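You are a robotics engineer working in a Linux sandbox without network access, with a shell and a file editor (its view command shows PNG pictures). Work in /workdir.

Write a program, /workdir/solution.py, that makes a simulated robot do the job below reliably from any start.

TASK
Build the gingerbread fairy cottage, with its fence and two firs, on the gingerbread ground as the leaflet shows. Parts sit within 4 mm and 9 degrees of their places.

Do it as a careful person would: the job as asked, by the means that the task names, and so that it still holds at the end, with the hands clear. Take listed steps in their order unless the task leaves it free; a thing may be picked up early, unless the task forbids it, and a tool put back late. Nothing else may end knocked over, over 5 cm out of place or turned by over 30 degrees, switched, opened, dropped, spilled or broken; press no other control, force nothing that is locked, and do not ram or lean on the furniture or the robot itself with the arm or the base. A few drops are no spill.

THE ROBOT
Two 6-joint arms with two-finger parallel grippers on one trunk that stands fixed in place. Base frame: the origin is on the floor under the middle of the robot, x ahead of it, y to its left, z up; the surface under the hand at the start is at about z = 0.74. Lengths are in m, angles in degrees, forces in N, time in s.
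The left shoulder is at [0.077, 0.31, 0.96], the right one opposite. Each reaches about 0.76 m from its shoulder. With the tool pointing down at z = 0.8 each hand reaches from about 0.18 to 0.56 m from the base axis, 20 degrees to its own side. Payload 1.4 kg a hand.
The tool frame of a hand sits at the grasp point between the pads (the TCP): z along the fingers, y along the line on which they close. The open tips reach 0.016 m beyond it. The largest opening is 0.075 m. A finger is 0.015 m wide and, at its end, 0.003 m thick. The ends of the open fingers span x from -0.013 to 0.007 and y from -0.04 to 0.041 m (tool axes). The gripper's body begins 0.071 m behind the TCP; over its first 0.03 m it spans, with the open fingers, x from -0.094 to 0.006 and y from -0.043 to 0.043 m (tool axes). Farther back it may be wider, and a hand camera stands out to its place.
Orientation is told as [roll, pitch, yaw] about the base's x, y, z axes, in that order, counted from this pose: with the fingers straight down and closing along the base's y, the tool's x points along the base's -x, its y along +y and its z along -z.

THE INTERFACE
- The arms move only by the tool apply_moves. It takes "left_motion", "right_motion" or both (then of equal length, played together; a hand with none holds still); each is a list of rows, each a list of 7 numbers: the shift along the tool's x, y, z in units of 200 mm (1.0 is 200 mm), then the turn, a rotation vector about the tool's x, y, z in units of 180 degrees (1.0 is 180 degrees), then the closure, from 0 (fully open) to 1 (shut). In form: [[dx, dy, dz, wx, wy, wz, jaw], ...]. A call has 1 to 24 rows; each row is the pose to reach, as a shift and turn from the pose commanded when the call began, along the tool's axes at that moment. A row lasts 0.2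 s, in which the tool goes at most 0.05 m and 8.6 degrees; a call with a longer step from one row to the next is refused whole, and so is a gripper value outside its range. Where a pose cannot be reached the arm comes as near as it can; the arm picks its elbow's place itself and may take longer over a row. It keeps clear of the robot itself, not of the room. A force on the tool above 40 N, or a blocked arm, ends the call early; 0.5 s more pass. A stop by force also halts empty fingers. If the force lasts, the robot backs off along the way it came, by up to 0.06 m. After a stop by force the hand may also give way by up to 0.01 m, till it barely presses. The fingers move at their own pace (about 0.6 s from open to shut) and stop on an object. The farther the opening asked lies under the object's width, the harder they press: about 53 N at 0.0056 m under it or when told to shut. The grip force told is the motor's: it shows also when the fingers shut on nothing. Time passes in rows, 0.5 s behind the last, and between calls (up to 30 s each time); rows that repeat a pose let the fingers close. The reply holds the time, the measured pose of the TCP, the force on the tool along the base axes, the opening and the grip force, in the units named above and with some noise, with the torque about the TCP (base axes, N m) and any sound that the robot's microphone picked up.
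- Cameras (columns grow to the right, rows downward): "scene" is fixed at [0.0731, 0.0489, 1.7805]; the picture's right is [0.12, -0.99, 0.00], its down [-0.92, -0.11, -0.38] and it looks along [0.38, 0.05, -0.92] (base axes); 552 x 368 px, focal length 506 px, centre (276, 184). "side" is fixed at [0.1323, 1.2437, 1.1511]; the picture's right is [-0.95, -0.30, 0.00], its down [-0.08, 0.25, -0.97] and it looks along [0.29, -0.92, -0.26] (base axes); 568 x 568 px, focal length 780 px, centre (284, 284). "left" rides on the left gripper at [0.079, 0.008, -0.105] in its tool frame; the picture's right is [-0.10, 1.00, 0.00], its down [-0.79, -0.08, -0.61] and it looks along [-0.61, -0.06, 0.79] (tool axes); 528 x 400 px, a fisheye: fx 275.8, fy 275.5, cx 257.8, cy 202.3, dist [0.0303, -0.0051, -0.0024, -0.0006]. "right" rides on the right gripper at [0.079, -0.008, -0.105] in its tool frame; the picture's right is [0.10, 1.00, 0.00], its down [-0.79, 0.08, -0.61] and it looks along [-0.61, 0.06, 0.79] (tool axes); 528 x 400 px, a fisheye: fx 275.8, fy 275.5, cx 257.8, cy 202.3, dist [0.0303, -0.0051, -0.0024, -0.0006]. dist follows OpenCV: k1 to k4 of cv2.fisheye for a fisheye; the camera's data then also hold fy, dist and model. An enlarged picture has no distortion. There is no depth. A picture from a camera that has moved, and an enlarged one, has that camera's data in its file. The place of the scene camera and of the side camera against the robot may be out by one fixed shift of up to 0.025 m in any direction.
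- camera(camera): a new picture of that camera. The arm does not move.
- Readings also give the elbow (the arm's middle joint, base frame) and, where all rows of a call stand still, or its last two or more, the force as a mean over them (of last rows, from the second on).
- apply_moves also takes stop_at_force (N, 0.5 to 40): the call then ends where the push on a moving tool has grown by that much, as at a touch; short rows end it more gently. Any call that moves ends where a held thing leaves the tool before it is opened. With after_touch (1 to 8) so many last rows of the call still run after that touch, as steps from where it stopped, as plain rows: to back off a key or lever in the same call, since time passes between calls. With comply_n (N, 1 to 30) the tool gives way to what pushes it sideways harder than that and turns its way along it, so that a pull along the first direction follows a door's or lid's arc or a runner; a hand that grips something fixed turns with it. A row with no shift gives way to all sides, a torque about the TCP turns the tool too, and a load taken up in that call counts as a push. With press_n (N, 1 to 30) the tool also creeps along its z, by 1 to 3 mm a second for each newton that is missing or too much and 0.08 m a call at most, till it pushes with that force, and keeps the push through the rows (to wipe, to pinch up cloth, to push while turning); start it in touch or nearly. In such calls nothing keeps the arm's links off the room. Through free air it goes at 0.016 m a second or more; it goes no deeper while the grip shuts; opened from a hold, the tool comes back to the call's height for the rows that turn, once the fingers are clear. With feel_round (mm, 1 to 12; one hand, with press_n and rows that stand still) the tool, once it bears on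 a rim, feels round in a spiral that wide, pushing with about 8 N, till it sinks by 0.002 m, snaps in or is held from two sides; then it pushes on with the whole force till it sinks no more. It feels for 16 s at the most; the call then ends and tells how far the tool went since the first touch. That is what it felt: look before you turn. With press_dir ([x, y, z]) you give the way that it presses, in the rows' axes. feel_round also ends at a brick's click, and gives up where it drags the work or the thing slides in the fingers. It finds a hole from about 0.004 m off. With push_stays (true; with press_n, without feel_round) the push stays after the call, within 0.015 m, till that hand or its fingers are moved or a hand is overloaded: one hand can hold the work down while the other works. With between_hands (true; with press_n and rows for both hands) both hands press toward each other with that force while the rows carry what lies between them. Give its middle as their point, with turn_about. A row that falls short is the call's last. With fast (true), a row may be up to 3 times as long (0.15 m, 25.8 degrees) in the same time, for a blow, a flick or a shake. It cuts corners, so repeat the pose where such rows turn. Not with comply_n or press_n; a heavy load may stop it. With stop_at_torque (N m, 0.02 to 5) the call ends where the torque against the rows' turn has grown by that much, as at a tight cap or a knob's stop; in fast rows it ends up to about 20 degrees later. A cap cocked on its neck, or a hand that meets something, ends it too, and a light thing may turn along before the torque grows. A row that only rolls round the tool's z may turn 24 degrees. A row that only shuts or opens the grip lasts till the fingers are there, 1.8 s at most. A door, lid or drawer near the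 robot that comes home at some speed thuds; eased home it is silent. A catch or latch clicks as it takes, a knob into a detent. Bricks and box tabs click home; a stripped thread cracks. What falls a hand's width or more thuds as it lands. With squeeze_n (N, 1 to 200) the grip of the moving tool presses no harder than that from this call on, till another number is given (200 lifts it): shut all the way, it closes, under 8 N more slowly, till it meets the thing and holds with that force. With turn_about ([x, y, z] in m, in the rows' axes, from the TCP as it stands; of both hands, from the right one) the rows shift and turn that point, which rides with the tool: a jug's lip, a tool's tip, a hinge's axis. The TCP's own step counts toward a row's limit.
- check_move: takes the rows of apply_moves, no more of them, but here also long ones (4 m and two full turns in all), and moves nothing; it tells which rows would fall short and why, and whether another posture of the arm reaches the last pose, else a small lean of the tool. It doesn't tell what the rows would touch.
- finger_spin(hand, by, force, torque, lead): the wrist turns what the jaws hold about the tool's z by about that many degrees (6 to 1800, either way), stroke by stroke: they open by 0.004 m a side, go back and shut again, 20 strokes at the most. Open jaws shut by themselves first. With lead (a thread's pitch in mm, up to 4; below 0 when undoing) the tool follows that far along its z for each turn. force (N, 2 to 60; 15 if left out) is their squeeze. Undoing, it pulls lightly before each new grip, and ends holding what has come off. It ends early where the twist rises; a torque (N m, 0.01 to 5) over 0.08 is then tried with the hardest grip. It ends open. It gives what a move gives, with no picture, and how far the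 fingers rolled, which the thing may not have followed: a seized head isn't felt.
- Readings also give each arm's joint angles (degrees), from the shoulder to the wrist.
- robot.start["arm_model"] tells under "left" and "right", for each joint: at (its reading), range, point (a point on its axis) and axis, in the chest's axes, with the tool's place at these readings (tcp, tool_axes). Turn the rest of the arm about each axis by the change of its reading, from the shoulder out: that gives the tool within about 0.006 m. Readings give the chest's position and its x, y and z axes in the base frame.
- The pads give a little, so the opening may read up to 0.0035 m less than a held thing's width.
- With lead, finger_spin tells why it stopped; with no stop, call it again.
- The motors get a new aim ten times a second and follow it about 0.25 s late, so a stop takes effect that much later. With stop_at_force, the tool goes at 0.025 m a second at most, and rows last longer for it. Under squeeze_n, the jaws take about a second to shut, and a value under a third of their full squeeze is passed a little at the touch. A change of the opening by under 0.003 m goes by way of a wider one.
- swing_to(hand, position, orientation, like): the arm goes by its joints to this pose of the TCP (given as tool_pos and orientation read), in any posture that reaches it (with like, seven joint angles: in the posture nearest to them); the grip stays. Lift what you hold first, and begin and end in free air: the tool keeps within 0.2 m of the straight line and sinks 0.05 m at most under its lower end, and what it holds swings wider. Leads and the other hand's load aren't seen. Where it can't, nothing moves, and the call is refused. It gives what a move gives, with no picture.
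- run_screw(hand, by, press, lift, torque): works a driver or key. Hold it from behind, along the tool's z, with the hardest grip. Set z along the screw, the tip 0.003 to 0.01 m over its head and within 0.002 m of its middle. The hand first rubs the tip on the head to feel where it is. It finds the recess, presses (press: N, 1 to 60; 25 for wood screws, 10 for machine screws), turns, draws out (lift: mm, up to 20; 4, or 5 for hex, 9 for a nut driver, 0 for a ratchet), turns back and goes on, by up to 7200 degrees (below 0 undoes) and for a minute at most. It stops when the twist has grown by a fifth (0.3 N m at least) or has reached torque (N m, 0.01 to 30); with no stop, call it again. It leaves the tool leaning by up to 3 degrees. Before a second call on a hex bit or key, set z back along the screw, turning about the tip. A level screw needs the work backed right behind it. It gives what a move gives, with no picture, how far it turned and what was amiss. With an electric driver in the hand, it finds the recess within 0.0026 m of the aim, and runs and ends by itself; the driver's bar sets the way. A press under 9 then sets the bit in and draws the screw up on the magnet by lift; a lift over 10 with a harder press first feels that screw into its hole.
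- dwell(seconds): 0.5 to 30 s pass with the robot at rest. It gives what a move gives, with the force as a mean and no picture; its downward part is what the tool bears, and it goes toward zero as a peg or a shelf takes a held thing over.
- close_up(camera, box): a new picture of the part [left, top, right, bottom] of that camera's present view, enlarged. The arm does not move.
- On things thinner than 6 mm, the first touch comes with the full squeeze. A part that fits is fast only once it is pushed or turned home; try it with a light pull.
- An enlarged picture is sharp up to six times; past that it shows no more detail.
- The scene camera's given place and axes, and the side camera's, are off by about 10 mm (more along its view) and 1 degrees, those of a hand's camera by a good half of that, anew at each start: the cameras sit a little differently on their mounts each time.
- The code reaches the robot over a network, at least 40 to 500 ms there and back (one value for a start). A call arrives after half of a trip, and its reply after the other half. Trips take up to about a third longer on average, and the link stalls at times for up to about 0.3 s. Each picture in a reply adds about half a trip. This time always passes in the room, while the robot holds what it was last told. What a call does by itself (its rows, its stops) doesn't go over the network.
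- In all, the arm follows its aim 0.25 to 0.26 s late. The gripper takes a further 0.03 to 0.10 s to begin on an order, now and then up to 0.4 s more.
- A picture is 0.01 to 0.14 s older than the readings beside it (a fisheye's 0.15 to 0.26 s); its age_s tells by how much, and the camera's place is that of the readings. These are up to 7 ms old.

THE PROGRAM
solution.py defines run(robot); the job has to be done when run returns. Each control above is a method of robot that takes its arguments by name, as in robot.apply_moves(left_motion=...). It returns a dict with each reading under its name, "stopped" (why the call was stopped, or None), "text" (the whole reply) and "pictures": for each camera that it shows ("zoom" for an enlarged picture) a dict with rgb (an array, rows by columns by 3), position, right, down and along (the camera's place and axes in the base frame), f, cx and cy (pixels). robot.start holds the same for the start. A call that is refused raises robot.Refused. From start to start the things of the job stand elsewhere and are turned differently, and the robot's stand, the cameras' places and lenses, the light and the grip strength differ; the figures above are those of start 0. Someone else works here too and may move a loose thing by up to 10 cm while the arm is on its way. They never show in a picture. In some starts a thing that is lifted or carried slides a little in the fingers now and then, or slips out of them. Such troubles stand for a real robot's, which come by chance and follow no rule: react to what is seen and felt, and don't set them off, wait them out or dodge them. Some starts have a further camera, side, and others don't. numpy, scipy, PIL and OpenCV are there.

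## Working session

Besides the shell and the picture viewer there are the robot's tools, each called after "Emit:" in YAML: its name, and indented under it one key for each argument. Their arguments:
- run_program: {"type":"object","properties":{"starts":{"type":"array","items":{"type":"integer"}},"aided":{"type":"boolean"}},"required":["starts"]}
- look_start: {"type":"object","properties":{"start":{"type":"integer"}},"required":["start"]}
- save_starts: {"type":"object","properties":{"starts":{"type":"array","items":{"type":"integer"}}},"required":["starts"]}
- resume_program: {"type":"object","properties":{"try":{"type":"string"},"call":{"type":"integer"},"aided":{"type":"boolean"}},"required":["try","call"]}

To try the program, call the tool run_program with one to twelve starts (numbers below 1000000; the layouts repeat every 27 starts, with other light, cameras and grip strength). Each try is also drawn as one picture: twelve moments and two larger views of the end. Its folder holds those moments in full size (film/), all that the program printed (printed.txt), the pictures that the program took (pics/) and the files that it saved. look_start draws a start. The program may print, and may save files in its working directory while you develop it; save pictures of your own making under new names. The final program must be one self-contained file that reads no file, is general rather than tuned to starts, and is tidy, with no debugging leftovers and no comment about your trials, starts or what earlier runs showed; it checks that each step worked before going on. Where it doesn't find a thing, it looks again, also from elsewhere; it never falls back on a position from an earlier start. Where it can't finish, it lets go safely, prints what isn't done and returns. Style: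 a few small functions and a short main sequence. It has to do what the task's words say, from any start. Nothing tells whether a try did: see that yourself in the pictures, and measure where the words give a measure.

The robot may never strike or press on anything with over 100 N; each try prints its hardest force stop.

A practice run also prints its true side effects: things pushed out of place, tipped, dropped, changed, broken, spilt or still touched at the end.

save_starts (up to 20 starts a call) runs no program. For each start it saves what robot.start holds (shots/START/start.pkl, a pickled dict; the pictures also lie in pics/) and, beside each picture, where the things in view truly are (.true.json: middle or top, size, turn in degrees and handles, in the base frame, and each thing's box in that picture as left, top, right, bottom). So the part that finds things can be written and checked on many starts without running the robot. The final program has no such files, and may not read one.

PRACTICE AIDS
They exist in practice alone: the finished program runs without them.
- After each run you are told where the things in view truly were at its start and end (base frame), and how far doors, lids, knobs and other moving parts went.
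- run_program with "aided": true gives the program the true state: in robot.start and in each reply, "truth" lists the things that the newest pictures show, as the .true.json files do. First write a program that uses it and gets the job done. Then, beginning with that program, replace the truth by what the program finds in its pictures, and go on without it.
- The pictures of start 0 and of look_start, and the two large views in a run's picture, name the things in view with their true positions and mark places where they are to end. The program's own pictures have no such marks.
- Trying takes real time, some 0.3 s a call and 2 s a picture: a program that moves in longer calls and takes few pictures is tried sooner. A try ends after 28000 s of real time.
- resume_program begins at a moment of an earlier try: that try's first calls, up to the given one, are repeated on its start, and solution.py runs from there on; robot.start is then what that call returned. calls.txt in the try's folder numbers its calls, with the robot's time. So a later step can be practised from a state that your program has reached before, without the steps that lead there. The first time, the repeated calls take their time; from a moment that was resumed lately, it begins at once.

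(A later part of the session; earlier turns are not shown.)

View /workdir/v/a.png

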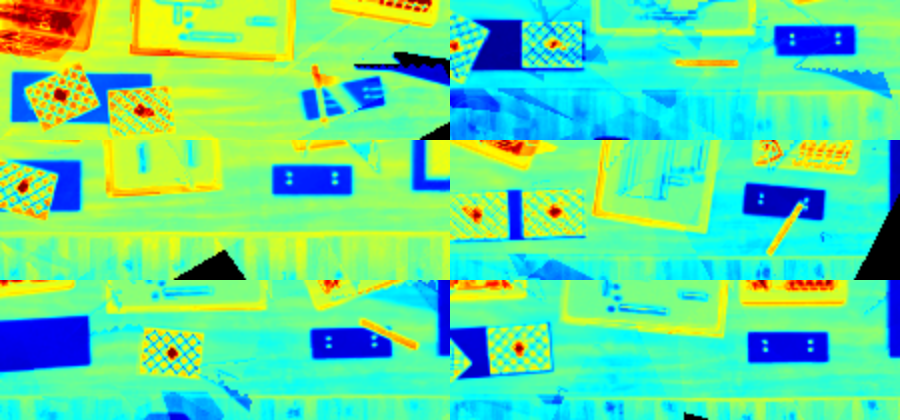

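```bash
cd /workdir && wc -l src/*.py && cat src/80_work.py
```

```text
   91 src/10_geometry.py
  144 src/20_shapes.py
   43 src/25_parts.py
  231 src/30_vision.py
  214 src/40_arm.py
  168 src/50_room.py
  109 src/60_look.py
  173 src/65_find.py
  193 src/70_grips.py
  452 src/80_work.py
 1818 total
# ---------------------------------------------------------------- handling the parts

def let_go(room, arm, grip):
    """Opens the fingers a little for the part to settle between them, then as far as there is room, and draws them back."""
    arm.load = None
    arm.play([arm.q])
    away = arm.T @ pose(grip.out * (grip.back + 3))
    obstacles = np.r_[room.things(), room.limbs(room.other(arm))]
    roomy = [wide for wide in (28, 38, 50) if keeps_off(hand(wide), np.array([arm.T, away]), obstacles).min() > 6]
    arm.jaws(max(arm.opening, min(grip.width + 4, WIDEST)), rows=4)
    arm.jaws(max([grip.opening] + roomy))
    arm.slide(away, pace=0.25, rest=1)


def approach(room, arm, grip, part, views, within=np.eye(4)):
    """Brings the open hand to a part, looks once more and puts the fingers round it. Gives the tool's pose on the part."""
    expected = part.T @ within @ grip.T
    arm.opening = grip.opening
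    room.travel(arm, arm.solve(part.T @ within @ grip.away), rest=1)
    if not measure(room, [part], views + [snap(room, arm, part.centre, part.shape.radius + 15)]):
        raise Trouble(f"the {part.shape.name} is no longer where it was")
    goal, trim = part.T @ within @ grip.T, np.zeros(6)
    if norm(gap(expected, goal) * (1, 1, 1, 1.5, 1.5, 1.5)) > 18:
        raise Trouble(f"the {part.shape.name} has moved")
    arm.slide(goal @ pose(grip.out * grip.back))
    try:
        arm.slide(goal @ pose(grip.out * 12), pace=0.25)
        for _ in range(3):
            passed, miss = arm.stroke(goal @ pose(grip.out * 10), goal, 1.5, trim)
            if passed > -1.5 - grip.by_neck and norm(np.cross(gap(goal, arm.T)[:3], grip.out)) < 2:
                break
            trim += 0.8 * miss
        if passed < -3.5 - grip.by_neck:
            raise Trouble(f"something is in the way of the fingers at the {part.shape.name}")
    except Trouble:
        arm.slide(goal @ pose(grip.out * grip.back), pace=0.25)
        raise
    return grip.T @ nudge(gap(goal, arm.T) * (1, 0, 1, 0, 1, 0))


def grasp(room, hold, part, views):
    arm, grip = hold.arm, hold.grip
    held = approach(room, arm, grip, part, views)
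    arm.clasp()
    part.squash = np.maximum(part.squash, np.eye(3)[np.abs(held[:3, 1]).argmax()] * max(1.8 / grip.width, 0.04))
    if not max(grip.width * 0.9 - 4, 2.5) < arm.width < grip.width + 3:
        let_go(room, arm, grip)
        raise Trouble(f"the fingers missed the {part.shape.name}")
    arm.load, arm.grasp, part.built = part, held, False


def pick(room, hold, part, views):
    arm, rise = hold.arm, headroom(room, part)
    room.park(room.other(arm))
    grasp(room, hold, part, views)
    arm.slide(shift(z=rise) @ arm.tool(arm.aim), pace=0.25)


def meeting(room, giver, hold):
    """A posture of the giver in which the other arm can take the part over, and its weight does not twist the grip."""
    part, taker = giver.load, hold.arm
    turns = pose(turn=Rotation.random(30000, RANDOM.integers(1000)).as_rotvec(degrees=True))
    turns[::3] = spin(Z, RANDOM.uniform(0, 360, 10000)) @ UPRIGHT
    middles = RANDOM.uniform((260, -120, 860), (500, 160, 1020), (30000, 3))
    poses = pose(middles) @ turns @ pose(-part.shape.middle)
    q = np.array([[arm.solve(poses @ grip.T), arm.solve(poses @ grip.away)] for arm, grip in ((giver, giver.grip), (taker, hold.grip))])
    tool = poses @ giver.grasp
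    lever = np.cross(middles - tool[:, :3, 3], tool[:, :3, 1])[:, 2]
    cost = strain(q).max(1).sum(0) + rows_between(giver.q, q[0, 0]) / 20 + rows_between(taker.q, q[1, 0]) / 40 + abs(lever) / 20
    cost += 10 * (1 - poses[:, 2, 1]) * (giver.grip.by_neck or hold.grip.by_neck)
    obstacles = room.things(but=[part])
    for k in np.argsort(cost)[:40]:
        between = norm(giver.balls(q[0, 0, k])[:, None] - taker.balls(q[1, 0, k])).min()
        space = min(room.clearance(giver, q[0, :, k], obstacles).min(), room.clearance(taker, q[1, :, k], obstacles).min())
        if cost[k] < 100 and between > 120 and space > 25:
            return q[0, 0, k]
    raise Trouble("the hands find no place to meet")


def hand_over(room, giver, hold):
    part, taker = giver.load, hold.arm
    room.park(taker)
    room.travel(giver, meeting(room, giver, hold), rest=1)
    views = [snap(room, giver, part.centre, part.shape.radius + 15)]
    if not examine(room, taker, [part], views, least=2):
        raise Trouble(f"the {part.shape.name} cannot be made out in the hand")
    if not takeover(giver.grip, hold, least=1):
        raise Trouble(f"the {part.shape.name} has shifted in the hand")
    grasp(room, hold, part, views)
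    let_go(room, giver, giver.grip)


def set_down(room, arm, pull=0 * Z):
    """Lays what a hand holds on the table, as flat as the grip allows, clear of all things and of a pull on the ground."""
    part, count = arm.load, 20000
    lying = UPRIGHT @ spin(Z, RANDOM.uniform(0, 360, count)) if part.shape is ROLL else spin(X, RANDOM.choice((0, 180), count))
    tilts = RANDOM.normal(size=(count, 3)) * RANDOM.choice((0, 15, 45), (count, 1))
    poses = pose(RANDOM.uniform((290, -330, 0), (520, 600, 0), (count, 3)), tilts) @ spin(Z, RANDOM.uniform(0, 360, count))
    poses = poses @ lying @ pose(-part.shape.middle)
    heights = -put(poses, thin(part.shape.cloud, 80))[..., 2].min(1)
    poses[:, 2, 3] += TABLE + 3 + heights
    q = arm.solve(np.stack([poses @ arm.grasp, poses @ arm.grip.away, shift(z=50) @ poses @ arm.grasp], 1))
    cost = strain(q).max(1) + heights / 2 + rows_between(arm.q, q[:, 0]) / 10
    obstacles = room.things(but=[part])
    lawns = pose(np.outer((0, 0.5, 1), pull)) @ room.ground.T
    taken = np.r_[obstacles[:, :2], put(lawns, GROUND.cloud).reshape(-1, 3)[:, :2]][::5]
    for k in np.argsort(cost)[:np.sum(cost < 100)]:
        free = norm(taken - put(poses[k], part.shape.middle[None])[0, :2]).min() > part.shape.radius + 35
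        if free and room.clearance(arm, q[k], obstacles, hand(arm.grip.opening)).min() > 3:
            room.travel(arm, q[k, 2])
            arm.slide(poses[k] @ arm.grasp, pace=0.25, rest=1)
            return let_go(room, arm, arm.grip)
    raise Trouble(f"no free spot for the {part.shape.name}")


# ---------------------------------------------------------------- bringing things within reach

def tow(room, riders, ways, pull, views):
    """Pulls things over the table, with a finger that is put in or behind the first of them."""
    hold = cheapest(holds(room, riders[0], riders[0].T, pull, ways), riders[0])
    arm = hold.arm
    room.park(room.other(arm))
    approach(room, arm, hold.grip, riders[0], views)
    start, end = arm.T, pose(pull) @ arm.T
    try:
        for _ in range(4):
            arm.slide(pose((end - arm.T)[:3, 3] * (1, 1, 0)) @ arm.tool(arm.aim), pace=0.1, rest=2)
            if (end - arm.T)[:3, 3] @ unit(pull) < 8:
                break
    finally:
        for part in riders:
            room.found(part, pose((arm.T - start)[:3, 3] * (1, 1, 0)) @ part.T)
        arm.play([arm.q] * 2)
        arm.slide(arm.T @ shift(z=-hold.grip.back), pace=0.25)


def draw_rack_near(room, part):
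    """Pulls the rack in which a part stands a little nearer, by the foremost plate in it."""
    racked = [other for other in room.known() if other.T[2, 1] > 0.95 and other.shape is not ROLL and not other.built]
    riders = sorted((other for other in racked if norm(other.centre - part.centre) < 180), key=lambda other: other.centre[0])
    if part not in riders or part.centre[0] < 500:
        raise Trouble(f"no hand can bring the {part.shape.name} to its place")
    views, normal = locate(room, riders[0]), riders[0].T[:3, 2] * (1, 1, 0)
    tow(room, riders, [grip for grip in grips(riders[0].shape) if grip.width == 7], -50 * np.sign(normal[0]) * normal, views)


def hooks(way):
    """Grips on the ground with one finger in a slot and the other in the air, to pull it along the way (its own axes)."""
    found = []
    for x, y, *halves in RINGS:
        slot, half = shift(x, y) @ spin(Z, 90 * np.argmax(halves)), max(halves) - 17
        lengthwise = way @ slot[:3, 0]
        for spot in np.linspace(-half, half, 5) if abs(lengthwise) < 0.45 else [half * np.sign(lengthwise)]:
            pin = slot @ shift(spot)
            cost = abs(np.cross(pin[:3, 3], way)[2]) / 15 - pin[:3, 3] @ way / 40
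            for flip, side, lean in grid((0, 180), (1, -1), (-15, 0, 15)):
                T = pin @ spin(Z, flip) @ spin(Y, lean) @ DOWN @ spin(X, 9 * side) @ shift(0, -side * 39, -9)
                found.append(Grip(GROUND, T, WIDEST, cost + abs(lean) / 15 - 3 * T[:3, 2] @ way))
    return found


def berth(room, pull, parts):
    """How far the parts keep from the ground while it is shifted."""
    points = np.concatenate([put(part.T, thin(part.shape.cloud, 60)) for part in parts])
    local = put(inv(pose(np.outer(np.linspace(0.1, 1, 10), pull)) @ room.ground.T), points)
    return box_distance(local[..., :2], (-160, -110), (160, 110)).min()


def in_way(room, pull):
    return [part for part in room.parts if part.shape in (ROOF, ROLL) and not part.built and pull.any() and berth(room, pull, [part]) < 10]


def rehearse(room, grounds):
    """How hard the job would be with the ground at each of the poses: the fewer holds will do for a part, the harder."""
    trial, costs, built = copy.copy(room), np.zeros(len(grounds)), np.zeros((0, 4))
    trial.leaflet = room.leaflet[:0]
    for k, part in enumerate(room.parts):
        if not part.built:
            trial.parts = room.parts[k:]
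            starts = {(hold.arm, hold.grip) for hold in pickups(trial, part)}
            free = [(twin, [grip for grip in grips(part.shape) if keeps_off(hand(grip.opening), twin @ [grip.T, grip.away], built).min() > 2])
                    for twin in twins(part.shape, part.place)]
            trial.parts = []
            for n, ground in enumerate(grounds):
                goals = [hold for twin, ways in free for hold in holds(trial, part, ground @ twin, (part.entry + HOVER) * Z, ways)]
                costs[n] += 30 * np.exp(-len(goals) / 4) + 6 * np.exp(-sum((goal.arm, goal.grip) in starts for goal in goals) / 2)
        built = np.r_[built, lifted(put(part.place, part.shape.cloud), 0)]
    return costs


def best_pull(room):
    """The shift of the ground that makes the job easiest, as far as the racks allow; none if it gains little."""
    pulls = grid(range(335, 460, 30), range(-10, 111, 30), (room.ground.T[2, 3],)) - room.ground.T[:3, 3]
    least = min(22, berth(room, 0 * Z, room.racks) - 2)
    pulls = np.array([0 * Z] + [pull for pull in pulls if norm(pull) > 25 and berth(room, pull, room.racks) > least])
    effort = [3 * pull.any() + norm(pull) / 100 + 1.5 * len(in_way(room, pull)) for pull in pulls]
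    return pulls[np.argmin(rehearse(room, pose(pulls) @ room.ground.T) + effort)]


def draw_ground(room, pull):
    """Shifts the ground, after laying aside what is in its way."""
    for part in in_way(room, pull):
        views = locate(room, part)
        pick(room, cheapest(pickups(room, part), part), part, views)
        set_down(room, room.holder(part), pull)
    views = locate_ground(room)
    tow(room, [room.ground], hooks(unit(pull) @ room.ground.T[:3, :3]), pull, views)
    locate_ground(room)


def bring_near(room):
    """Pulls the racks and the ground nearer, where the hands could not reach all over them."""
    for _ in range(4):
        try:
            for arm in room.arms:
                if arm.load:
                    set_down(room, arm)
            for part in room.parts:
                if part.shape not in (ROOF, ROLL) and not part.built and not pickups(room, part):
                    draw_rack_near(room, part)
            pull = best_pull(room)
            if not pull.any():
                return
            draw_ground(room, pull)
        except Trouble as trouble:
            print(f"{trouble}; trying again")


# ---------------------------------------------------------------- putting the parts in

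def twin_of(room, part, T):
    """Of a part's place and its twin, the one that is nearer to the pose T."""
    return min(twins(part.shape, part.place), key=lambda twin: norm(gap(room.ground.T @ twin, T)[3:]))


def offset(room, part, point):
    """How a point of the part lies off its place, and how the part is turned, in the place's axes."""
    off = gap(room.ground.T @ twin_of(room, part, part.T) @ pose(point), part.T @ pose(point))
    off[5] *= part.shape is not ROLL
    return off


def seated(room, part):
    """Whether a part sits well within the limits. A plate cannot be far out along its slot, nor too deep in it."""
    off = offset(room, part, part.shape.middle)
    if part.shape not in (ROOF, ROLL):
        off[:2] *= 0.5, 1 if off[1] > 0 else 0.5
    elif part.shape is ROLL and room.holder(part):
        off[:2] *= 1, 0.3
    return norm(off[:3]) < 3 and norm(off[3:]) < 5


def leaning(room, part):
    """Whether a plate has its foot down in its slot, however it leans."""
    off = offset(room, part, (0, 6, 0))
    return part.shape not in (ROOF, ROLL) and norm(off[:3] * (0.5, 1, 0.7)) < 3.5 and norm(off[4:]) < 5 and abs(off[3]) < 30


def start_in(arm, part, goal, aside, trim):
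    """Dabs a plate lightly at the mouth of its slot, and tells if it went in.

    A tab goes with one corner first, well inside the slot, and is then drawn to the slot's end.
    A plate that is held by the neck is left to hang as it will.
    """
    swing = np.clip(gap(goal, part.T)[3], -6, 6) * arm.grip.by_neck
    mouth = shift(z=part.entry) @ goal @ shift(z=aside) @ spin(X, swing)
    first = mouth
    if part.place[2, 3] < 0:
        foot = part.shape.prisms[0].loops[0]
        half = foot[foot[:, 1] == 0, 0].max()
        first = mouth @ shift(half - 1.5) @ spin(Z, -min(np.degrees(2.2 / half), 3.5)) @ shift(-half)
    arm.slide(shift(z=10) @ first @ arm.grasp)
    _, miss = arm.stroke(shift(z=9) @ first @ arm.grasp, first @ arm.grasp, 4, trim)
    trim += 0.6 * miss
    if first is not mouth:
        steps = nudge(np.array([(3.5, -4, 0, 0, 0, 0), (3.5, -4.5, 0, 0, 0, 0), (3, -5.5, 0, 0, 0, 0)]))
        arm.play(arm.solve(first @ steps @ arm.grasp) + trim)
    return (first - part.T)[2, 3] > 2.5


def push_home(arm, part, goal, trim):
    """Lowers a plate in stages, with a little circling that grows where it sticks. Tells if it got down."""
    height, sway = part.entry - 5, 1.2
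    while sway < 5:
        heights = np.linspace(height, max(height - 14, -4), 9)[1:]
        turn = np.arange(8) * np.pi / 2.5
        circling = np.c_[np.cos(turn), np.sin(turn), np.zeros(8)] * sway * np.linspace(1.5, 0, 8)[:, None].clip(0, 1)
        arm.play(arm.solve(goal @ pose(circling[:, [0, 2, 1]] + np.outer(heights, Y)) @ arm.grasp) + trim)
        over = (part.T - goal)[2, 3]
        if heights[-1] == -4 and over < 2:
            return True
        height, sway = (height, sway + 1.8) if over > heights[-1] + 5.9 else (heights[-1], sway)
    return False


def lay_on(arm, part, goal, trim):
    """Lowers a roof into its hooks, or the roll to just over the ridge, where the fingers would meet the roofs."""
    end = shift(z=3 * (part.shape is ROLL)) @ goal @ arm.grasp
    arm.slide(shift(z=part.entry) @ end)
    for _ in range(4):
        passed, miss = arm.stroke(shift(z=part.entry - 1) @ end, end, 2, trim)
        if norm((arm.T - end)[:2, 3]) < 1.5:
            break
        trim += 0.6 * miss
    return passed > -2.5


def watch(room, arm, part, wanted=lambda: True):
    """Measures a part and the ground with both cameras."""
    observer, radius = room.other(arm), part.shape.radius + 46
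    target = (part.centre + put(room.ground.T @ part.place, part.shape.middle[None])[0]) / 2
    return examine(room, observer, [part, room.ground], [snap(room, each, target, radius) for each in (observer, arm)], 2, wanted)


def insert(room, arm, part, place):
    """Puts the held part into a place, which is told in the ground's frame, while the other hand watches."""
    observer, trim = room.other(arm), np.zeros(6)
    room.park(observer)
    hover = shift(z=part.entry + HOVER) @ room.ground.T @ place @ arm.grasp
    room.travel(arm, arm.solve(hover))
    arm.bound = np.array([hover, room.ground.T @ place @ arm.grasp, room.ground.T @ place @ arm.grip.away])
    try:
        target = put(room.ground.T @ place, part.shape.middle[None])[0] + (0, 0, part.entry / 2)
        vantage(room, observer, [part, room.ground], target, part.shape.radius + 46, [(arm.T @ arm.mount)[:3, 3]])
        for aside in 0, 0, 0.8, -0.8, 0, 1.5, -1.5:
            if not watch(room, arm, part):
                raise Trouble(f"the {part.shape.name} cannot be made out over its place")
            goal = room.ground.T @ place
            try:
                if part.shape in (ROOF, ROLL):
                    down = lay_on(arm, part, goal, trim)
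                else:
                    down = start_in(arm, part, goal, aside, trim) and push_home(arm, part, goal, trim)
                if down and watch(room, arm, part, lambda: seated(room, part)):
                    let_go(room, arm, arm.grip)
                    return watch(room, arm, part, lambda: seated(room, part))
            finally:
                if arm.load:
                    arm.slide(shift(z=(hover - arm.tool(arm.aim))[2, 3]) @ arm.tool(arm.aim), pace=0.25, rest=2)
    finally:
        arm.bound = arm.bound[:0]
    raise Trouble(f"the {part.shape.name} does not go in")


def straighten(room, part, views):
    """Sets a leaning plate upright, with fingers that close round it but do not grip it."""
    place = twin_of(room, part, part.T)
    ways = [Grip(part.shape, grip.T, width, grip.cost + 30 / width - grip.T[1, 3] / 15)
            for grip in grips(part.shape) if grip.width == 7 for width in (20, 38, 60)]
    hold = cheapest(holds(room, Part(part.shape), room.ground.T @ place, 0 * Z, ways), part)
    room.park(room.other(hold.arm))
    approach(room, hold.arm, hold.grip, room.ground, views, within=place)
    for opening in np.linspace(hold.grip.opening, 9.5, 4)[1:]:
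        hold.arm.jaws(opening, rows=2)
    part.T = room.ground.T @ place
    let_go(room, hold.arm, Grip(part.shape, hold.grip.T, 7))


def stop_over(room, part, spare):
    """Stands a part in a spare place for a while."""
    place, part.place = part.place, spare
    try:
        build(room, part, attempts=3)
    finally:
        part.place, part.built = place, False


def carry_in(room, part, views, whim):
    """Takes a part up, hands it over as need be and puts it in, or else makes that possible. Tells if it sits."""
    hold = plan(room, part, whim)
    spare = perch(room, part) if hold is None or hold.cost > 20 else None
    if spare is not None:
        return stop_over(room, part, spare)
    if hold is None:
        return set_down(room, room.holder(part)) if room.holder(part) else bring_near(room)
    if not room.holder(part):
        pick(room, hold, part, views)
    while isinstance(hold.then, Hold):
        hand_over(room, hold.arm, hold.then)
        hold = hold.then
    return insert(room, hold.arm, part, twin_of(room, part, hold.then))


def build(room, part, attempts=10):
    """Brings a part into its place from wherever it is, and tries again where a step does not work."""
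    for attempt in range(attempts):
        try:
            if attempt:
                locate_ground(room)
            held = room.holder(part)
            views = [] if held else locate(room, part)
            if not held and not seated(room, part) and leaning(room, part):
                straighten(room, part, views)
            elif not held and seated(room, part) or carry_in(room, part, views, whim=min(attempt, 3)):
                part.built = True
                return
        except Trouble as trouble:
            print(f"{trouble}; trying again")
    raise Trouble(f"the {part.shape.name} could not be put in")


# ---------------------------------------------------------------- the job

def secure(room, parts):
    """Checks parts that are built in and mends them. One that cannot be mended but is still in stays as it is."""
    for part in parts:
        try:
            build(room, part, attempts=4)
        except Trouble:
            if not part.built:
                raise
            print(f"The {part.shape.name} may not sit well.")


def allot(room):
    """Gives each part its place. Of like parts the nearest goes first, to the place that is farthest from its arm."""
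    for shape in dict.fromkeys(part.shape for part in room.parts):
        like = [part for part in room.parts if part.shape is shape]
        shoulder = (60, 300 * room.free_arm(like[0].centre[1]).side)
        places = sorted((item[1:] for step in LEAFLET for item in step if item[0] is shape),
                        key=lambda item: -norm((room.ground.T @ item[0])[:2, 3] - shoulder))
        for part, T, (place, entry) in zip(like, sorted((part.T for part in like), key=lambda T: T[0, 3]), places):
            part.T, part.place, part.entry = T, place, entry


def assemble(room):
    """Builds the parts in, in the leaflet's order. Those that a part will touch are checked before it, and all at the end."""
    for part in room.parts:
        secure(room, [other for other in room.parts if other.built and other.shape is not WALL and
                      part.shape.distance(put(inv(part.place) @ other.place, other.shape.cloud)).min() < 3])
        build(room, part)
    secure(room, [part for part in room.parts if part.shape is not WALL])


def run(robot):
    room = Room(robot)
    try:
        for arm in room.arms:
            arm.anchor()
            room.park(arm)
        learn_arms(room, glimpse(robot))
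        survey(room)
        allot(room)
        bring_near(room)
        assemble(room)
    except Trouble as trouble:
        print(f"Stopped because {trouble}. Not built in:", ", ".join(part.shape.name for part in room.parts if not part.built))
    for arm in room.arms:
        with contextlib.suppress(Trouble):
            if arm.load:
                set_down(room, arm)
            room.park(arm)
```

```bash
cd /workdir && cat src/70_grips.py src/50_room.py src/25_parts.py
```

```text
# ---------------------------------------------------------------- choosing grips

HOVER = 13  # how far a part waits over the first thing that it will meet
ROUND_ABOUT = {0: 4, -13: 4, 13: 4, -25: 1.5, 25: 1.5}  # leans round the roll, and how far past its axis the fingers then reach


class Grip:
    """A pose of the tool on a shape, with the width held there and how awkward it is.

    Before it grips and after it lets go, the hand has the given opening and stands back:
    along its fingers, or up the plate where it holds that by the neck.
    """

    def __init__(self, shape, T, width, cost=0.0):
        self.T, self.width, self.cost = T, width, cost
        self.opening = min(round(width) + 12, WIDEST)
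        self.by_neck = shape.neck is not None and abs(T[0, 1]) > 0.9 and T[1, 2] < -0.57
        x, y, z = put(inv(T), shape.cloud).T
        self.out = T[1, :3] if self.by_neck else -Z
        self.back = 30 if self.by_neck else 26 - z[(np.abs(x) < 12) & (np.abs(y) < self.opening / 2 + 5)].min(initial=-6)
        self.away = T @ pose(self.out * self.back)


def twins(shape, place):
    """A place, and the same with the part turned about."""
    both = [place, place @ spin(Z if shape is ROOF else Y, 180)]
    return [T @ spin(Z, angle) for T in both for angle in ROUND_ABOUT] if shape is ROLL else both


def crowds(shape):
    """For each way in which a shape is built in: the obstacles that stand close by then, in the shape's frame."""
    items = [item for step in LEAFLET for item in step]
    for k, (other, place, _) in enumerate(items):
        for twin in twins(shape, place) if other is shape and shape in (WALL, DOOR, POINT) else ():
            points = put(inv(twin), np.concatenate([put(T, built.cloud) for built, T, _ in items[:k]]))
            yield lifted(points[(shape.distance(points) < 45) & (points[:, 1] > 25)], 0)


def face_grips(shape):
    """Fingers on both faces of a plate: for each direction the best few, and the best that fit among its neighbours.

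    They cost more than grips on the edges, for they dent the plate.
    """
    body, found, neighbours = shape.prisms[0], [], list(crowds(shape))[:2]
    x, y = (grid(np.arange(-72, 73, 3), np.arange(-66, 67, 3)) + shape.middle[:2]).T
    for angle in range(-180, 180, 30) if shape is ROOF else (-120, -105, -90, -75, -60, *range(-48, 49, 8), 60, 75, 90, 105, 120):
        poses = pose(np.c_[x, y, 0 * x]) @ spin(Z, angle) @ spin(X, 90) @ shift(z=-8)
        cover = (body.rim(put(poses, grid((-6, -3, 0, 3, 6), (0,), (1, 5, 9, 13)))) < -0.5).mean(1)
        poses, cover = poses[cover > 0.6], cover[cover > 0.6]
        behind_tips = np.arange(0, 120, 2)
        depth = ((body.rim(put(poses, grid((0,), (0,), 16 - behind_tips))) < 0) * behind_tips).max(1)
        aside = np.abs(put(inv(poses), shape.middle[None])[:, 0, 0])
        cost = (1 if shape is ROOF else (angle / 50) ** 2) + aside / 25 + 4 * (1 - cover) + np.abs(depth - 22) / 12
        order = np.argsort(cost)
        order = order[depth[order] < 45]
        for flipped in poses, poses @ spin(Z, 180):
            free = order[keeps_off(hand(7), flipped[order], lifted(thin(shape.cloud, 120), 0)) > -0.1]
            chosen = []
            for k in free:
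                if len(chosen) < 3 and all(norm((poses[k] - poses[j])[:3, 3]) > 15 for j in chosen):
                    chosen.append(k)
            for crowd in neighbours if len(free) and abs(angle) < 70 else ():
                space = keeps_off(hand(19), flipped[free], crowd)
                chosen += [free[np.argmin(cost[free] + 10 / np.maximum(space, 0.1))]] * int(space.max() > 3)
            found += [Grip(shape, flipped[k], 7, cost[k] + 4) for k in set(chosen)]
    return found


def crosswise_grips(shape, centre, width, depth, leans, cost):
    """Fingers that close along y of the centre, come down its z and reach depth beyond it with their lower corner."""
    poses = {lean: spin(Y, lean) @ DOWN @ shift(z=depth - 16 - 5 * abs(np.tan(np.radians(lean)))) for lean in leans}
    return [Grip(shape, centre @ spin(Z, flip) @ T, width, cost + (lean / 35) ** 2) for lean, T in poses.items() for flip in (0, 180)]


def neck_grips(shape, y, width):
    """Fingers that come from the top on both edges of a plate, with their lower corner in the middle of the edge."""
    poses = {lean: spin(Y, lean) @ DOWN @ shift(np.clip(lean / 5, -6, 6), 0, -16) for lean in range(-45, 46, 9)}
    return [Grip(shape, shift(y=y) @ spin(X, -90) @ spin(Z, flip) @ T, width, (lean / 35) ** 2) for lean, T in poses.items() for flip in (90, -90)]


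@functools.cache
def grips(shape):
    """All ways to hold a shape."""
    if shape is ROLL:
        return [grip for along in (-40, -20, 0, 20, 40) for angle, depth in ROUND_ABOUT.items() for grip in crosswise_grips(
            shape, shift(z=along) @ spin(Z, angle) @ spin(X, -90) @ spin(Z, 90), 13, depth, range(-45, 46, 15),
            abs(along) / 25 + (angle / 12) ** 2)]
    found = face_grips(shape)
    if shape is ROOF:
        return found + [grip for heading in range(0, 180, 15) for grip in crosswise_grips(
            shape, shift(z=11) @ spin(Z, heading), 18, 5.5, (-35, -24, -12, 0, 12, 24, 35), abs(np.sin(np.radians(heading))))]
    for x, y, heading, width in shape.spans:
        for face in 0, 180:
            found += crosswise_grips(shape, shift(x, y) @ spin(X, face) @ spin(Z, heading + 90), width, 2.5, range(-30, 31, 15), 2)
    return found + (neck_grips(shape, *shape.neck) if shape.neck else [])


class Hold:
    """An arm with a grip, and what follows: a place to put the part in, or the hold that takes it over."""

    def __init__(self, arm, grip, cost, then=None):
        self.arm, self.grip, self.cost, self.then = arm, grip, cost, then


def strain(q):
    """How awkward joint angles are; a posture that will not do counts a hundred."""
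    slack = np.minimum(ease(q), 80 - np.abs(q[..., 4] - 90))
    return np.where(slack > 3, 8 / np.maximum(slack, 3), 100)


def holds(room, part, T, move, ways):
    """The holds that can take or leave a part at the pose T, and move it from there by that shift."""
    obstacles, points, found = room.things(but=[part]), put(T, part.shape.cloud), []
    lowest = points[:, 2].min() + (15 if np.ptp(points[:, 2]) > 45 and part.shape is not ROOF else 0)
    for opening in sorted({grip.opening for grip in ways}):
        alike = [grip for grip in ways if grip.opening == opening]
        tool, away = T @ [grip.T for grip in alike], T @ [grip.away for grip in alike]
        too_low = put(tool, hand(opening).tips)[..., 2].min(1) < lowest - 2
        for arm in room.arms:
            q = arm.solve(np.stack([tool, away, pose(move / 2) @ tool, pose(move) @ tool], 1))
            effort = strain(q).max(1) + 100 * too_low
            chosen = np.nonzero(effort < 100)[0]
            if len(chosen):
                spaces = room.clearance(arm, q[chosen].reshape(-1, 6), obstacles, hand(opening)).reshape(-1, 4).min(1)
                found += [Hold(arm, alike[k], effort[k] + 10 / space, T) for k, space in zip(chosen, spaces) if space > 2]
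    return found


def cheapest(found, part):
    """The best of the holds, with a little chance so that one which fails is not tried for ever."""
    if not found:
        raise Trouble(f"no hand can get at the {part.shape.name}")
    return min(found, key=lambda hold: hold.cost + hold.grip.cost + 0.7 * RANDOM.random())


def takeover(grip, goal, least=5):
    """What it costs to hand a part over from a grip to the goal's, or None where the hands would come too near."""
    between = inv(grip.T) @ goal.grip.T
    space = hand(grip.opening).distance(put(between, hand(goal.grip.opening).cloud)).min()
    return 4 + between[2, 2] + 12 / space if space > least else None


def headroom(room, part):
    """How far a part has to be raised to come free."""
    heights = np.arange(5, 100, 5)
    space = keeps_off(part.shape, pose(np.outer(heights, Z)) @ part.T, room.things(but=[part]))
    if part.built and space.min() < -2.5:
        raise Trouble(f"another part rests on the {part.shape.name}")
    return max(35, heights[space < 3].max(initial=0) + 10)


def pickups(room, part):
    return holds(room, part, part.T, headroom(room, part) * Z, grips(part.shape))


def plan(room, part, whim=0):
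    """The first of the holds that bring a part to its place, or None. whim adds chance to the choice."""
    holder, plans = room.holder(part), []
    own = [holder.grip] if holder else []
    starts = {(hold.arm, hold.grip): hold.cost for hold in ([Hold(holder, own[0], 0)] if holder else pickups(room, part))}
    ways = grips(part.shape) + own
    goals = [hold for twin in twins(part.shape, part.place)
             for hold in holds(room, part, room.ground.T @ twin, (part.entry + HOVER) * Z, ways)]
    for swaps in range(3):
        for goal in goals:
            goal.cost += goal.grip.cost + whim * RANDOM.random()
        plans += [(goal.cost + starts[goal.arm, goal.grip], goal) for goal in goals if (goal.arm, goal.grip) in starts]
        if swaps == 2 or not starts or any(cost < 14 + 12 * swaps for cost, _ in plans):
            return min(plans, key=lambda item: item[0], default=(0, None))[1]
        best = {(goal.arm, goal.grip): goal for goal in sorted(goals, key=lambda goal: -goal.cost) if goal.grip not in own}
        takers, goals = sorted(best.values(), key=lambda goal: goal.cost), []
        for arm in room.arms:
            others = [goal for goal in takers if goal.arm is not arm]
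            for grip in ways:
                choice = others[:10] + thin(others[10:], 60 if (arm, grip) in starts else 12)
                options = [(cost + goal.cost, k) for k, goal in enumerate(choice) if (cost := takeover(grip, goal))]
                if options:
                    goals.append(Hold(arm, grip, min(options)[0], choice[min(options)[1]]))


def perch(room, part):
    """A free place of a fir, where one arm can stand a small part and the other can take it on to its own place, or None."""
    host, taken = {DOOR: FORK, FORK: FORK, POINT: POINT}.get(part.shape), [other.place for other in room.parts if other.built or other is part]
    ways, standing, before = [], copy.copy(part), part.place
    for place in (place for step in LEAFLET for shape, place, _ in step if shape is host):
        if not any(place is other for other in taken):
            standing.T, part.place = room.ground.T @ place, place
            legs = plan(room, part), plan(room, standing)
            ways += [(legs[0].cost + legs[1].cost, place)] if all(legs) else []
    part.place = before
    return min((way for way in ways if way[0] < 24), key=lambda way: way[0], default=(0, None))[1]


# ---------------------------------------------------------------- moving among the things

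REST = np.array([-35, -10, 85, 80, 90, -30.0])


class Part:
    """A thing with its pose T, which is None while it is not found, and the place and entry that it is given."""

    def __init__(self, shape, T=None):
        self.shape, self.T, self.squash = shape, T, FIRM
        self.place, self.entry, self.built = None, 0, False

    @property
    def centre(self):
        return put(self.T, self.shape.middle[None])[0]


def keeps_off(shape, poses, obstacles):
    """How far a shape keeps from the obstacles in each of its poses, up to 40 mm."""
    middles = put(poses, shape.middle[None])[:, 0]
    reach = shape.radius + 40 + obstacles[:, 3]
    close = box_distance(obstacles[:, :3], middles.min(0), middles.max(0)) < reach
    obstacles, reach = obstacles[close], reach[close]
    which, point = np.nonzero(norm(obstacles[:, :3] - middles[:, None]) < reach)
    local = np.einsum("ni,nij->nj", obstacles[point, :3] - poses[which, :3, 3], poses[which, :3, :3])
    least = np.full(len(poses), 40.0)
    np.minimum.at(least, which, shape.distance(local) - obstacles[point, 3])
    return least


class Room:
    """The two arms and what is known to stand about."""

    def __init__(self, robot):
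        self.arms = Arm(robot, "left"), Arm(robot, "right")
        self.ground, self.parts = Part(GROUND), [Part(shape) for step in LEAFLET for shape, _, _ in step]
        self.leaflet, self.racks = np.zeros((0, 3)), []
        self.handled = False  # from then on parts may be dented, or lie as they fell

    @property
    def floor(self):
        """Nothing unknown stands higher than this."""
        lost = [part.shape for part in self.parts if part.T is None and part.shape not in (ROOF, ROLL)]
        return max([LAWN + 7] + [RACK + shape.cloud[:, 1].max() for shape in lost])

    def fence_off_leaflet(self):
        """Notes the nearest place where the leaflet can stand, leaning back behind the ground and the parts."""
        y, up = grid(self.ground.T[1, 3] + np.arange(-250, 451, 20), np.arange(0, 270, 20)).T
        foot = put(self.ground.T, grid((-160, 160), (-110, 110), (0,)))[:, 0].max() + 10 + 0 * y
        for part in self.known():
            foot = np.maximum(foot, (np.abs(y - part.centre[1]) < 150) * (put(part.T, part.shape.cloud)[:, 0].max() + 40))
        self.leaflet = np.c_[foot + 0.45 * up, y, TABLE + up]

    def other(self, arm):
        return self.arms[arm is self.arms[0]]

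    def free_arm(self, y):
        """The arm for that side of the table, or the other if it holds something."""
        arm = self.arms[int(y < 40)]
        return self.other(arm) if arm.load else arm

    def holder(self, part):
        return next((arm for arm in self.arms if arm.load is part), None)

    def known(self, but=()):
        return [part for part in self.parts if part.T is not None and part not in but]

    def blockers(self, but=()):
        return [(part.shape, part.T) for part in (self.ground, *self.parts) if part.T is not None and part not in but]

    def found(self, part, T):
        """Notes a part's pose. What is built moves with the ground."""
        if part is self.ground and part.T is not None:
            for other in self.known():
                other.T = T @ inv(part.T) @ other.T if other.built else other.T
        if part.shape is ROLL and not self.holder(part):
            T = T @ spin(Z, np.degrees(np.arctan2(-T[2, 0], T[2, 1])))
        part.T = T
        if self.holder(part):
            self.holder(part).grasp = inv(T) @ self.holder(part).T

    def things(self, but=()):
        """Points on the things to keep off, each with a radius."""
        return lifted(np.concatenate([self.leaflet] + [put(part.T, part.shape.cloud) for part in self.known(but)]), 0)

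    def limbs(self, arm):
        """The same for an arm, as it stands and where it is bound."""
        poses = np.r_[[arm.T], arm.bound]
        return np.r_[lifted(put(poses, arm.hand.cloud).reshape(-1, 3), 0), lifted(arm.balls(arm.solve(poses)).reshape(-1, 3), 50)]

    def obstacles(self, arm):
        return np.r_[self.things(but=[arm.load]), self.limbs(self.other(arm))]

    def clearance(self, arm, q, obstacles, at_work=None):
        """How far the arm and its load keep from the obstacles, the table and the trunk, at each of the joint angles.

        Given a hand at_work, it is told for that hand without a load, and the fingertips may go low.
        """
        T, balls, gripper = arm.tool(q), arm.balls(q), at_work or arm.hand
        least, outer = keeps_off(gripper, T, obstacles), [gripper.corners] + ([] if at_work else [gripper.tips])
        if arm.load and not at_work:
            outer.append(put(inv(arm.grasp), thin(arm.load.shape.cloud, 80)))
            least = np.minimum(least, keeps_off(arm.load.shape, T @ inv(arm.grasp), obstacles))
        x, y, z = np.moveaxis(put(T, np.concatenate(outer)), -1, 0)
        trunk = np.minimum(np.maximum(x - 150, z - 920), np.hypot(x - 70, np.abs(y) - 300) - 60)
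        least = np.minimum(least, np.minimum(z - self.floor, np.minimum(trunk, x - 70)).min(-1))
        least = np.minimum(least, balls[..., 2].min(-1) - 45 - self.floor)
        high = obstacles[obstacles[:, 2] > 830]
        high = np.r_[high[high[:, 3] > 0], thin(high, 150)]
        return np.minimum(least, (norm(balls[:, :, None] - high[:, :3]) - high[:, 3]).min((1, 2), initial=999) - 50)

    def route(self, arm, goal, margin=18):
        """Joint angles that lead clear of everything to the goal, by way of further postures if need be."""
        start, obstacles = arm.aim, self.obstacles(arm)
        ends = self.clearance(arm, np.array([start, goal]), obstacles)

        def leg(a, b):
            return np.linspace(a, b, int(np.abs(b - a).max() / 2) + 2)

        def clear(path):
            away = np.array([norm(path - start), norm(path - goal)])
            needed = np.minimum(margin, (ends[:, None] - 2 + away / 2).min(0))
            return all((self.clearance(arm, path[k::4], obstacles) >= needed[k::4]).all() for k in (2, 0, 1, 3) if k < len(path))

        if clear(leg(start, goal)):
            return leg(start, goal)
        for size in 0.5, 1, 2:
            share = RANDOM.uniform(-0.1, 1.1, (120, 1)).clip(0, 1)
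            ways = start + share * (goal - start) + size * RANDOM.normal((0, -14, -3, 6, 0, 0), (8, 10, 12, 10, 10, 10), (120, 6))
            ways = ways[(ease(ways) > 3) & (self.clearance(arm, ways, obstacles) > margin + 8)]
            ways = ways[np.argsort(norm(ways - start) + norm(ways - goal))]
            outs = [way for way in ways[np.argsort(norm(ways - start))][:20] if clear(leg(start, way))]
            ins = [way for way in ways[np.argsort(norm(ways - goal))][:20] if clear(leg(way, goal))]
            pairs = [(a, a) for a in outs] + [(b, b) for b in ins] + [(a, b) for a in outs for b in ins]
            pairs.sort(key=lambda p: norm(p[0] - start) + norm(p[1] - p[0]) + norm(goal - p[1]))
            for a, b in pairs[:60]:
                path = np.r_[leg(start, a), leg(a, b), leg(b, goal)]
                if clear(path):
                    return path
        return None

    def travel(self, arm, goal, rest=0):
        path = self.route(arm, goal)
        other = self.other(arm)
        if path is None and not other.load:
            self.park(other)
            path = self.route(arm, goal)
        if path is None:
            raise Trouble(f"no free way for the {arm.name} arm")
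        arm.follow(path, rest=rest)

    def park(self, arm):
        if norm(arm.aim - REST) > 1:
            path = self.route(arm, REST)
            if path is None:
                raise Trouble(f"no free way back for the {arm.name} arm")
            arm.follow(path)

    def stands(self, arm, target, near, far, count=5000):
        """Random postures from which the arm's camera sees the target clear of its fingers, and the camera's places."""
        heading, dip, roll, up, aside = RANDOM.uniform((0, 95, 0, -24, -22), (360, 180, 360, -12, 22), (count, 5)).T
        camera = (pose(target) @ spin(Z, heading) @ spin(Y, dip) @ pose(np.outer(-RANDOM.uniform(near, far, count), Z))
                  @ spin(Z, roll) @ spin(X, up) @ spin(Y, aside))
        q = arm.solve(camera @ inv(arm.mount))
        fine = (ease(q) > 6) & (np.abs(q[:, 4] - 90) < 65)
        return q[fine], camera[fine, :3, 3]


BEAD = 0.5  # height of an icing line's middle over its face
GABLE = mirrored((58, 0), (58, 29.5), (72, 47.6), (78, 64.4), (72.8, 69.5), (66.4, 63.1), (46.9, 82.6), (46.9, 40.6),
                 (37.6, 40.6), (37.6, 84), (35, 94.5), (0, 129.6))
GABLE_ICING = [[(-32.5, 90), (0, 122.5), (32.5, 90)], scallops(-30, 30, 84, 4, 5)]
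DOORWAY_GABLE = Shape("doorway gable", [Prism("ginger", GABLE, [[(15.2, 14.3), (-15.2, 14.3), *arc(0, 46.6, 15.2, 180, 0, 6)]])],
                      GABLE_ICING + [[(18, 11.7), (-18, 11.7), *arc(0, 47, 18, 180, 0, 6), (18, 11.7)]],
                      spans=[(0, 7, 90, 14), (36.5, 23, 0, 43), (-36.5, 23, 0, 43)], neck=(83, 73))
WINDOW_GABLE = Shape("window gable", [Prism("ginger", GABLE, [arc(0, 52, 12.7, 360, 30, 11)])],
                     GABLE_ICING + [arc(0, 52, 15, 0, 360, 12)], spans=[(0, 21, 90, 42)], neck=(83, 73))
WALL = Shape("wall", [Prism("ginger", mirrored((34, 0), (35.7, 1.7), (35.7, 30.8), (44.7, 30.8), (44.7, 1.7), (46.4, 0), (58, 0), (58, 60)))],
             [frame(0, 33.2, 14, 12.2), [(0, 21), (0, 45.4)], [(-14, 33.2), (14, 33.2)], scallops(-32, 32, 56.7, 4, 5.2)],
             spans=[(x, 30, 90, 60) for x in (-20, 0, 20)])
DOOR = Shape("door", [Prism("red", [(-15, 0), (15, 0), *arc(0, 42.6, 15, 0, 180, 6)])],
             [[(-10.2, 16.5), (10.2, 16.5), *arc(0, 42.9, 10.2, 0, 180, 6), (-10.2, 16.5)]],
             spans=[(0, 14, 0, 30), (0, 34, 0, 30)], neck=(29, 30), step=1.5)
FENCE = Shape("fence", [Prism("ginger", mirrored((45, 0), (45, 39), (36, 50), (27, 39), (18, 50), (9, 39), (0, 50)))],
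              [[(x, 15), (x, 41)] for x in range(-36, 37, 18)] + [[(-42, 31.7), (42, 31.7)]],
              spans=[(x, 25, 90, 50) for x in (-18, 0, 18)])
FORK = Shape("forked fir half", [Prism("fir", mirrored((24, 0), (24, 12), *tiers(12), (10.7, 84), (6.6, 84), (4.6, 82), (4.6, 47.4)))],
             snow(12), spans=[(0, 43, 0, 56), (0, 4, 0, 48)], neck=(61, 38))
POINT = Shape("pointed fir half", [Prism("fir", mirrored((4.6, 37.2), (4.6, 2), (6.6, 0), *tiers(0), (0, 92)))],
              snow(0) + [scallops(-11, 11, 68.8, 2, 5.2)], spans=[(0, 31, 0, 56), (0, 57, 0, 38)], neck=(49, 38))
ROOF = Shape("roof", [Prism("cocoa", frame(0, 0, 46, 60)[:4]), Prism("red", arc(0, 0, 8.8, 0, 345, 23), low=3.5, high=18)],
             lattice(), step=4, faces=(1,))
ROLL = Shape("ridge roll", [Prism("wafer", arc(0, 0, 6.5, 0, 345, 23), low=-60, high=60)], covers=[])
RINGS = [(-55, 65, 61, 6), (-55, -15, 61, 6), (-76, -41, 6, 18), (0, -80, 48, 6), (95, 52, 27, 6), (98, -45, 27, 6)]
GROUND = Shape("ground", [Prism("lawn", [corner for k, (x, y) in enumerate(frame(0, 0, 140, 90)[:4])
                                         for corner in arc(x, y, 10, 90 * k - 90, 90 * k, 2)], low=-15.5, high=0)],
               [frame(*ring) for ring in RINGS], step=4, faces=(1,),
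               covers=[lifted(frame(0, 0, 166, 116) + frame(0, 0, 146, 96), -19)])

# The leaflet: each part, its place on the ground, and how far above that place it first meets something.
UPRIGHT, CROSSWISE = spin(X, 90), spin(Z, 90) @ spin(X, 90)
LEAFLET = [
    [(DOORWAY_GABLE, shift(-55, -15, -12) @ UPRIGHT, 12), (WINDOW_GABLE, shift(-55, 65, -12) @ UPRIGHT, 12)],
    [(WALL, shift(x, 25, 0) @ CROSSWISE, 80) for x in (-96.2, -13.8)],
    [(FENCE, shift(0, -80, -12) @ UPRIGHT, 12), (DOOR, shift(-76, -41, -12) @ CROSSWISE, 12)],
    [(ROOF, shift(-55 + 36 * side, 25, 86.8) @ spin(Y, 45 * side), 10) for side in (-1, 1)],
    [(ROLL, shift(-55, 25, 125) @ UPRIGHT, 12)],
    [(FORK, shift(x, y, -12) @ UPRIGHT, 12) for x, y, _, _ in RINGS[4:]],
    [(POINT, shift(x, y, 0) @ CROSSWISE, 72) for x, y, _, _ in RINGS[4:]]]
```

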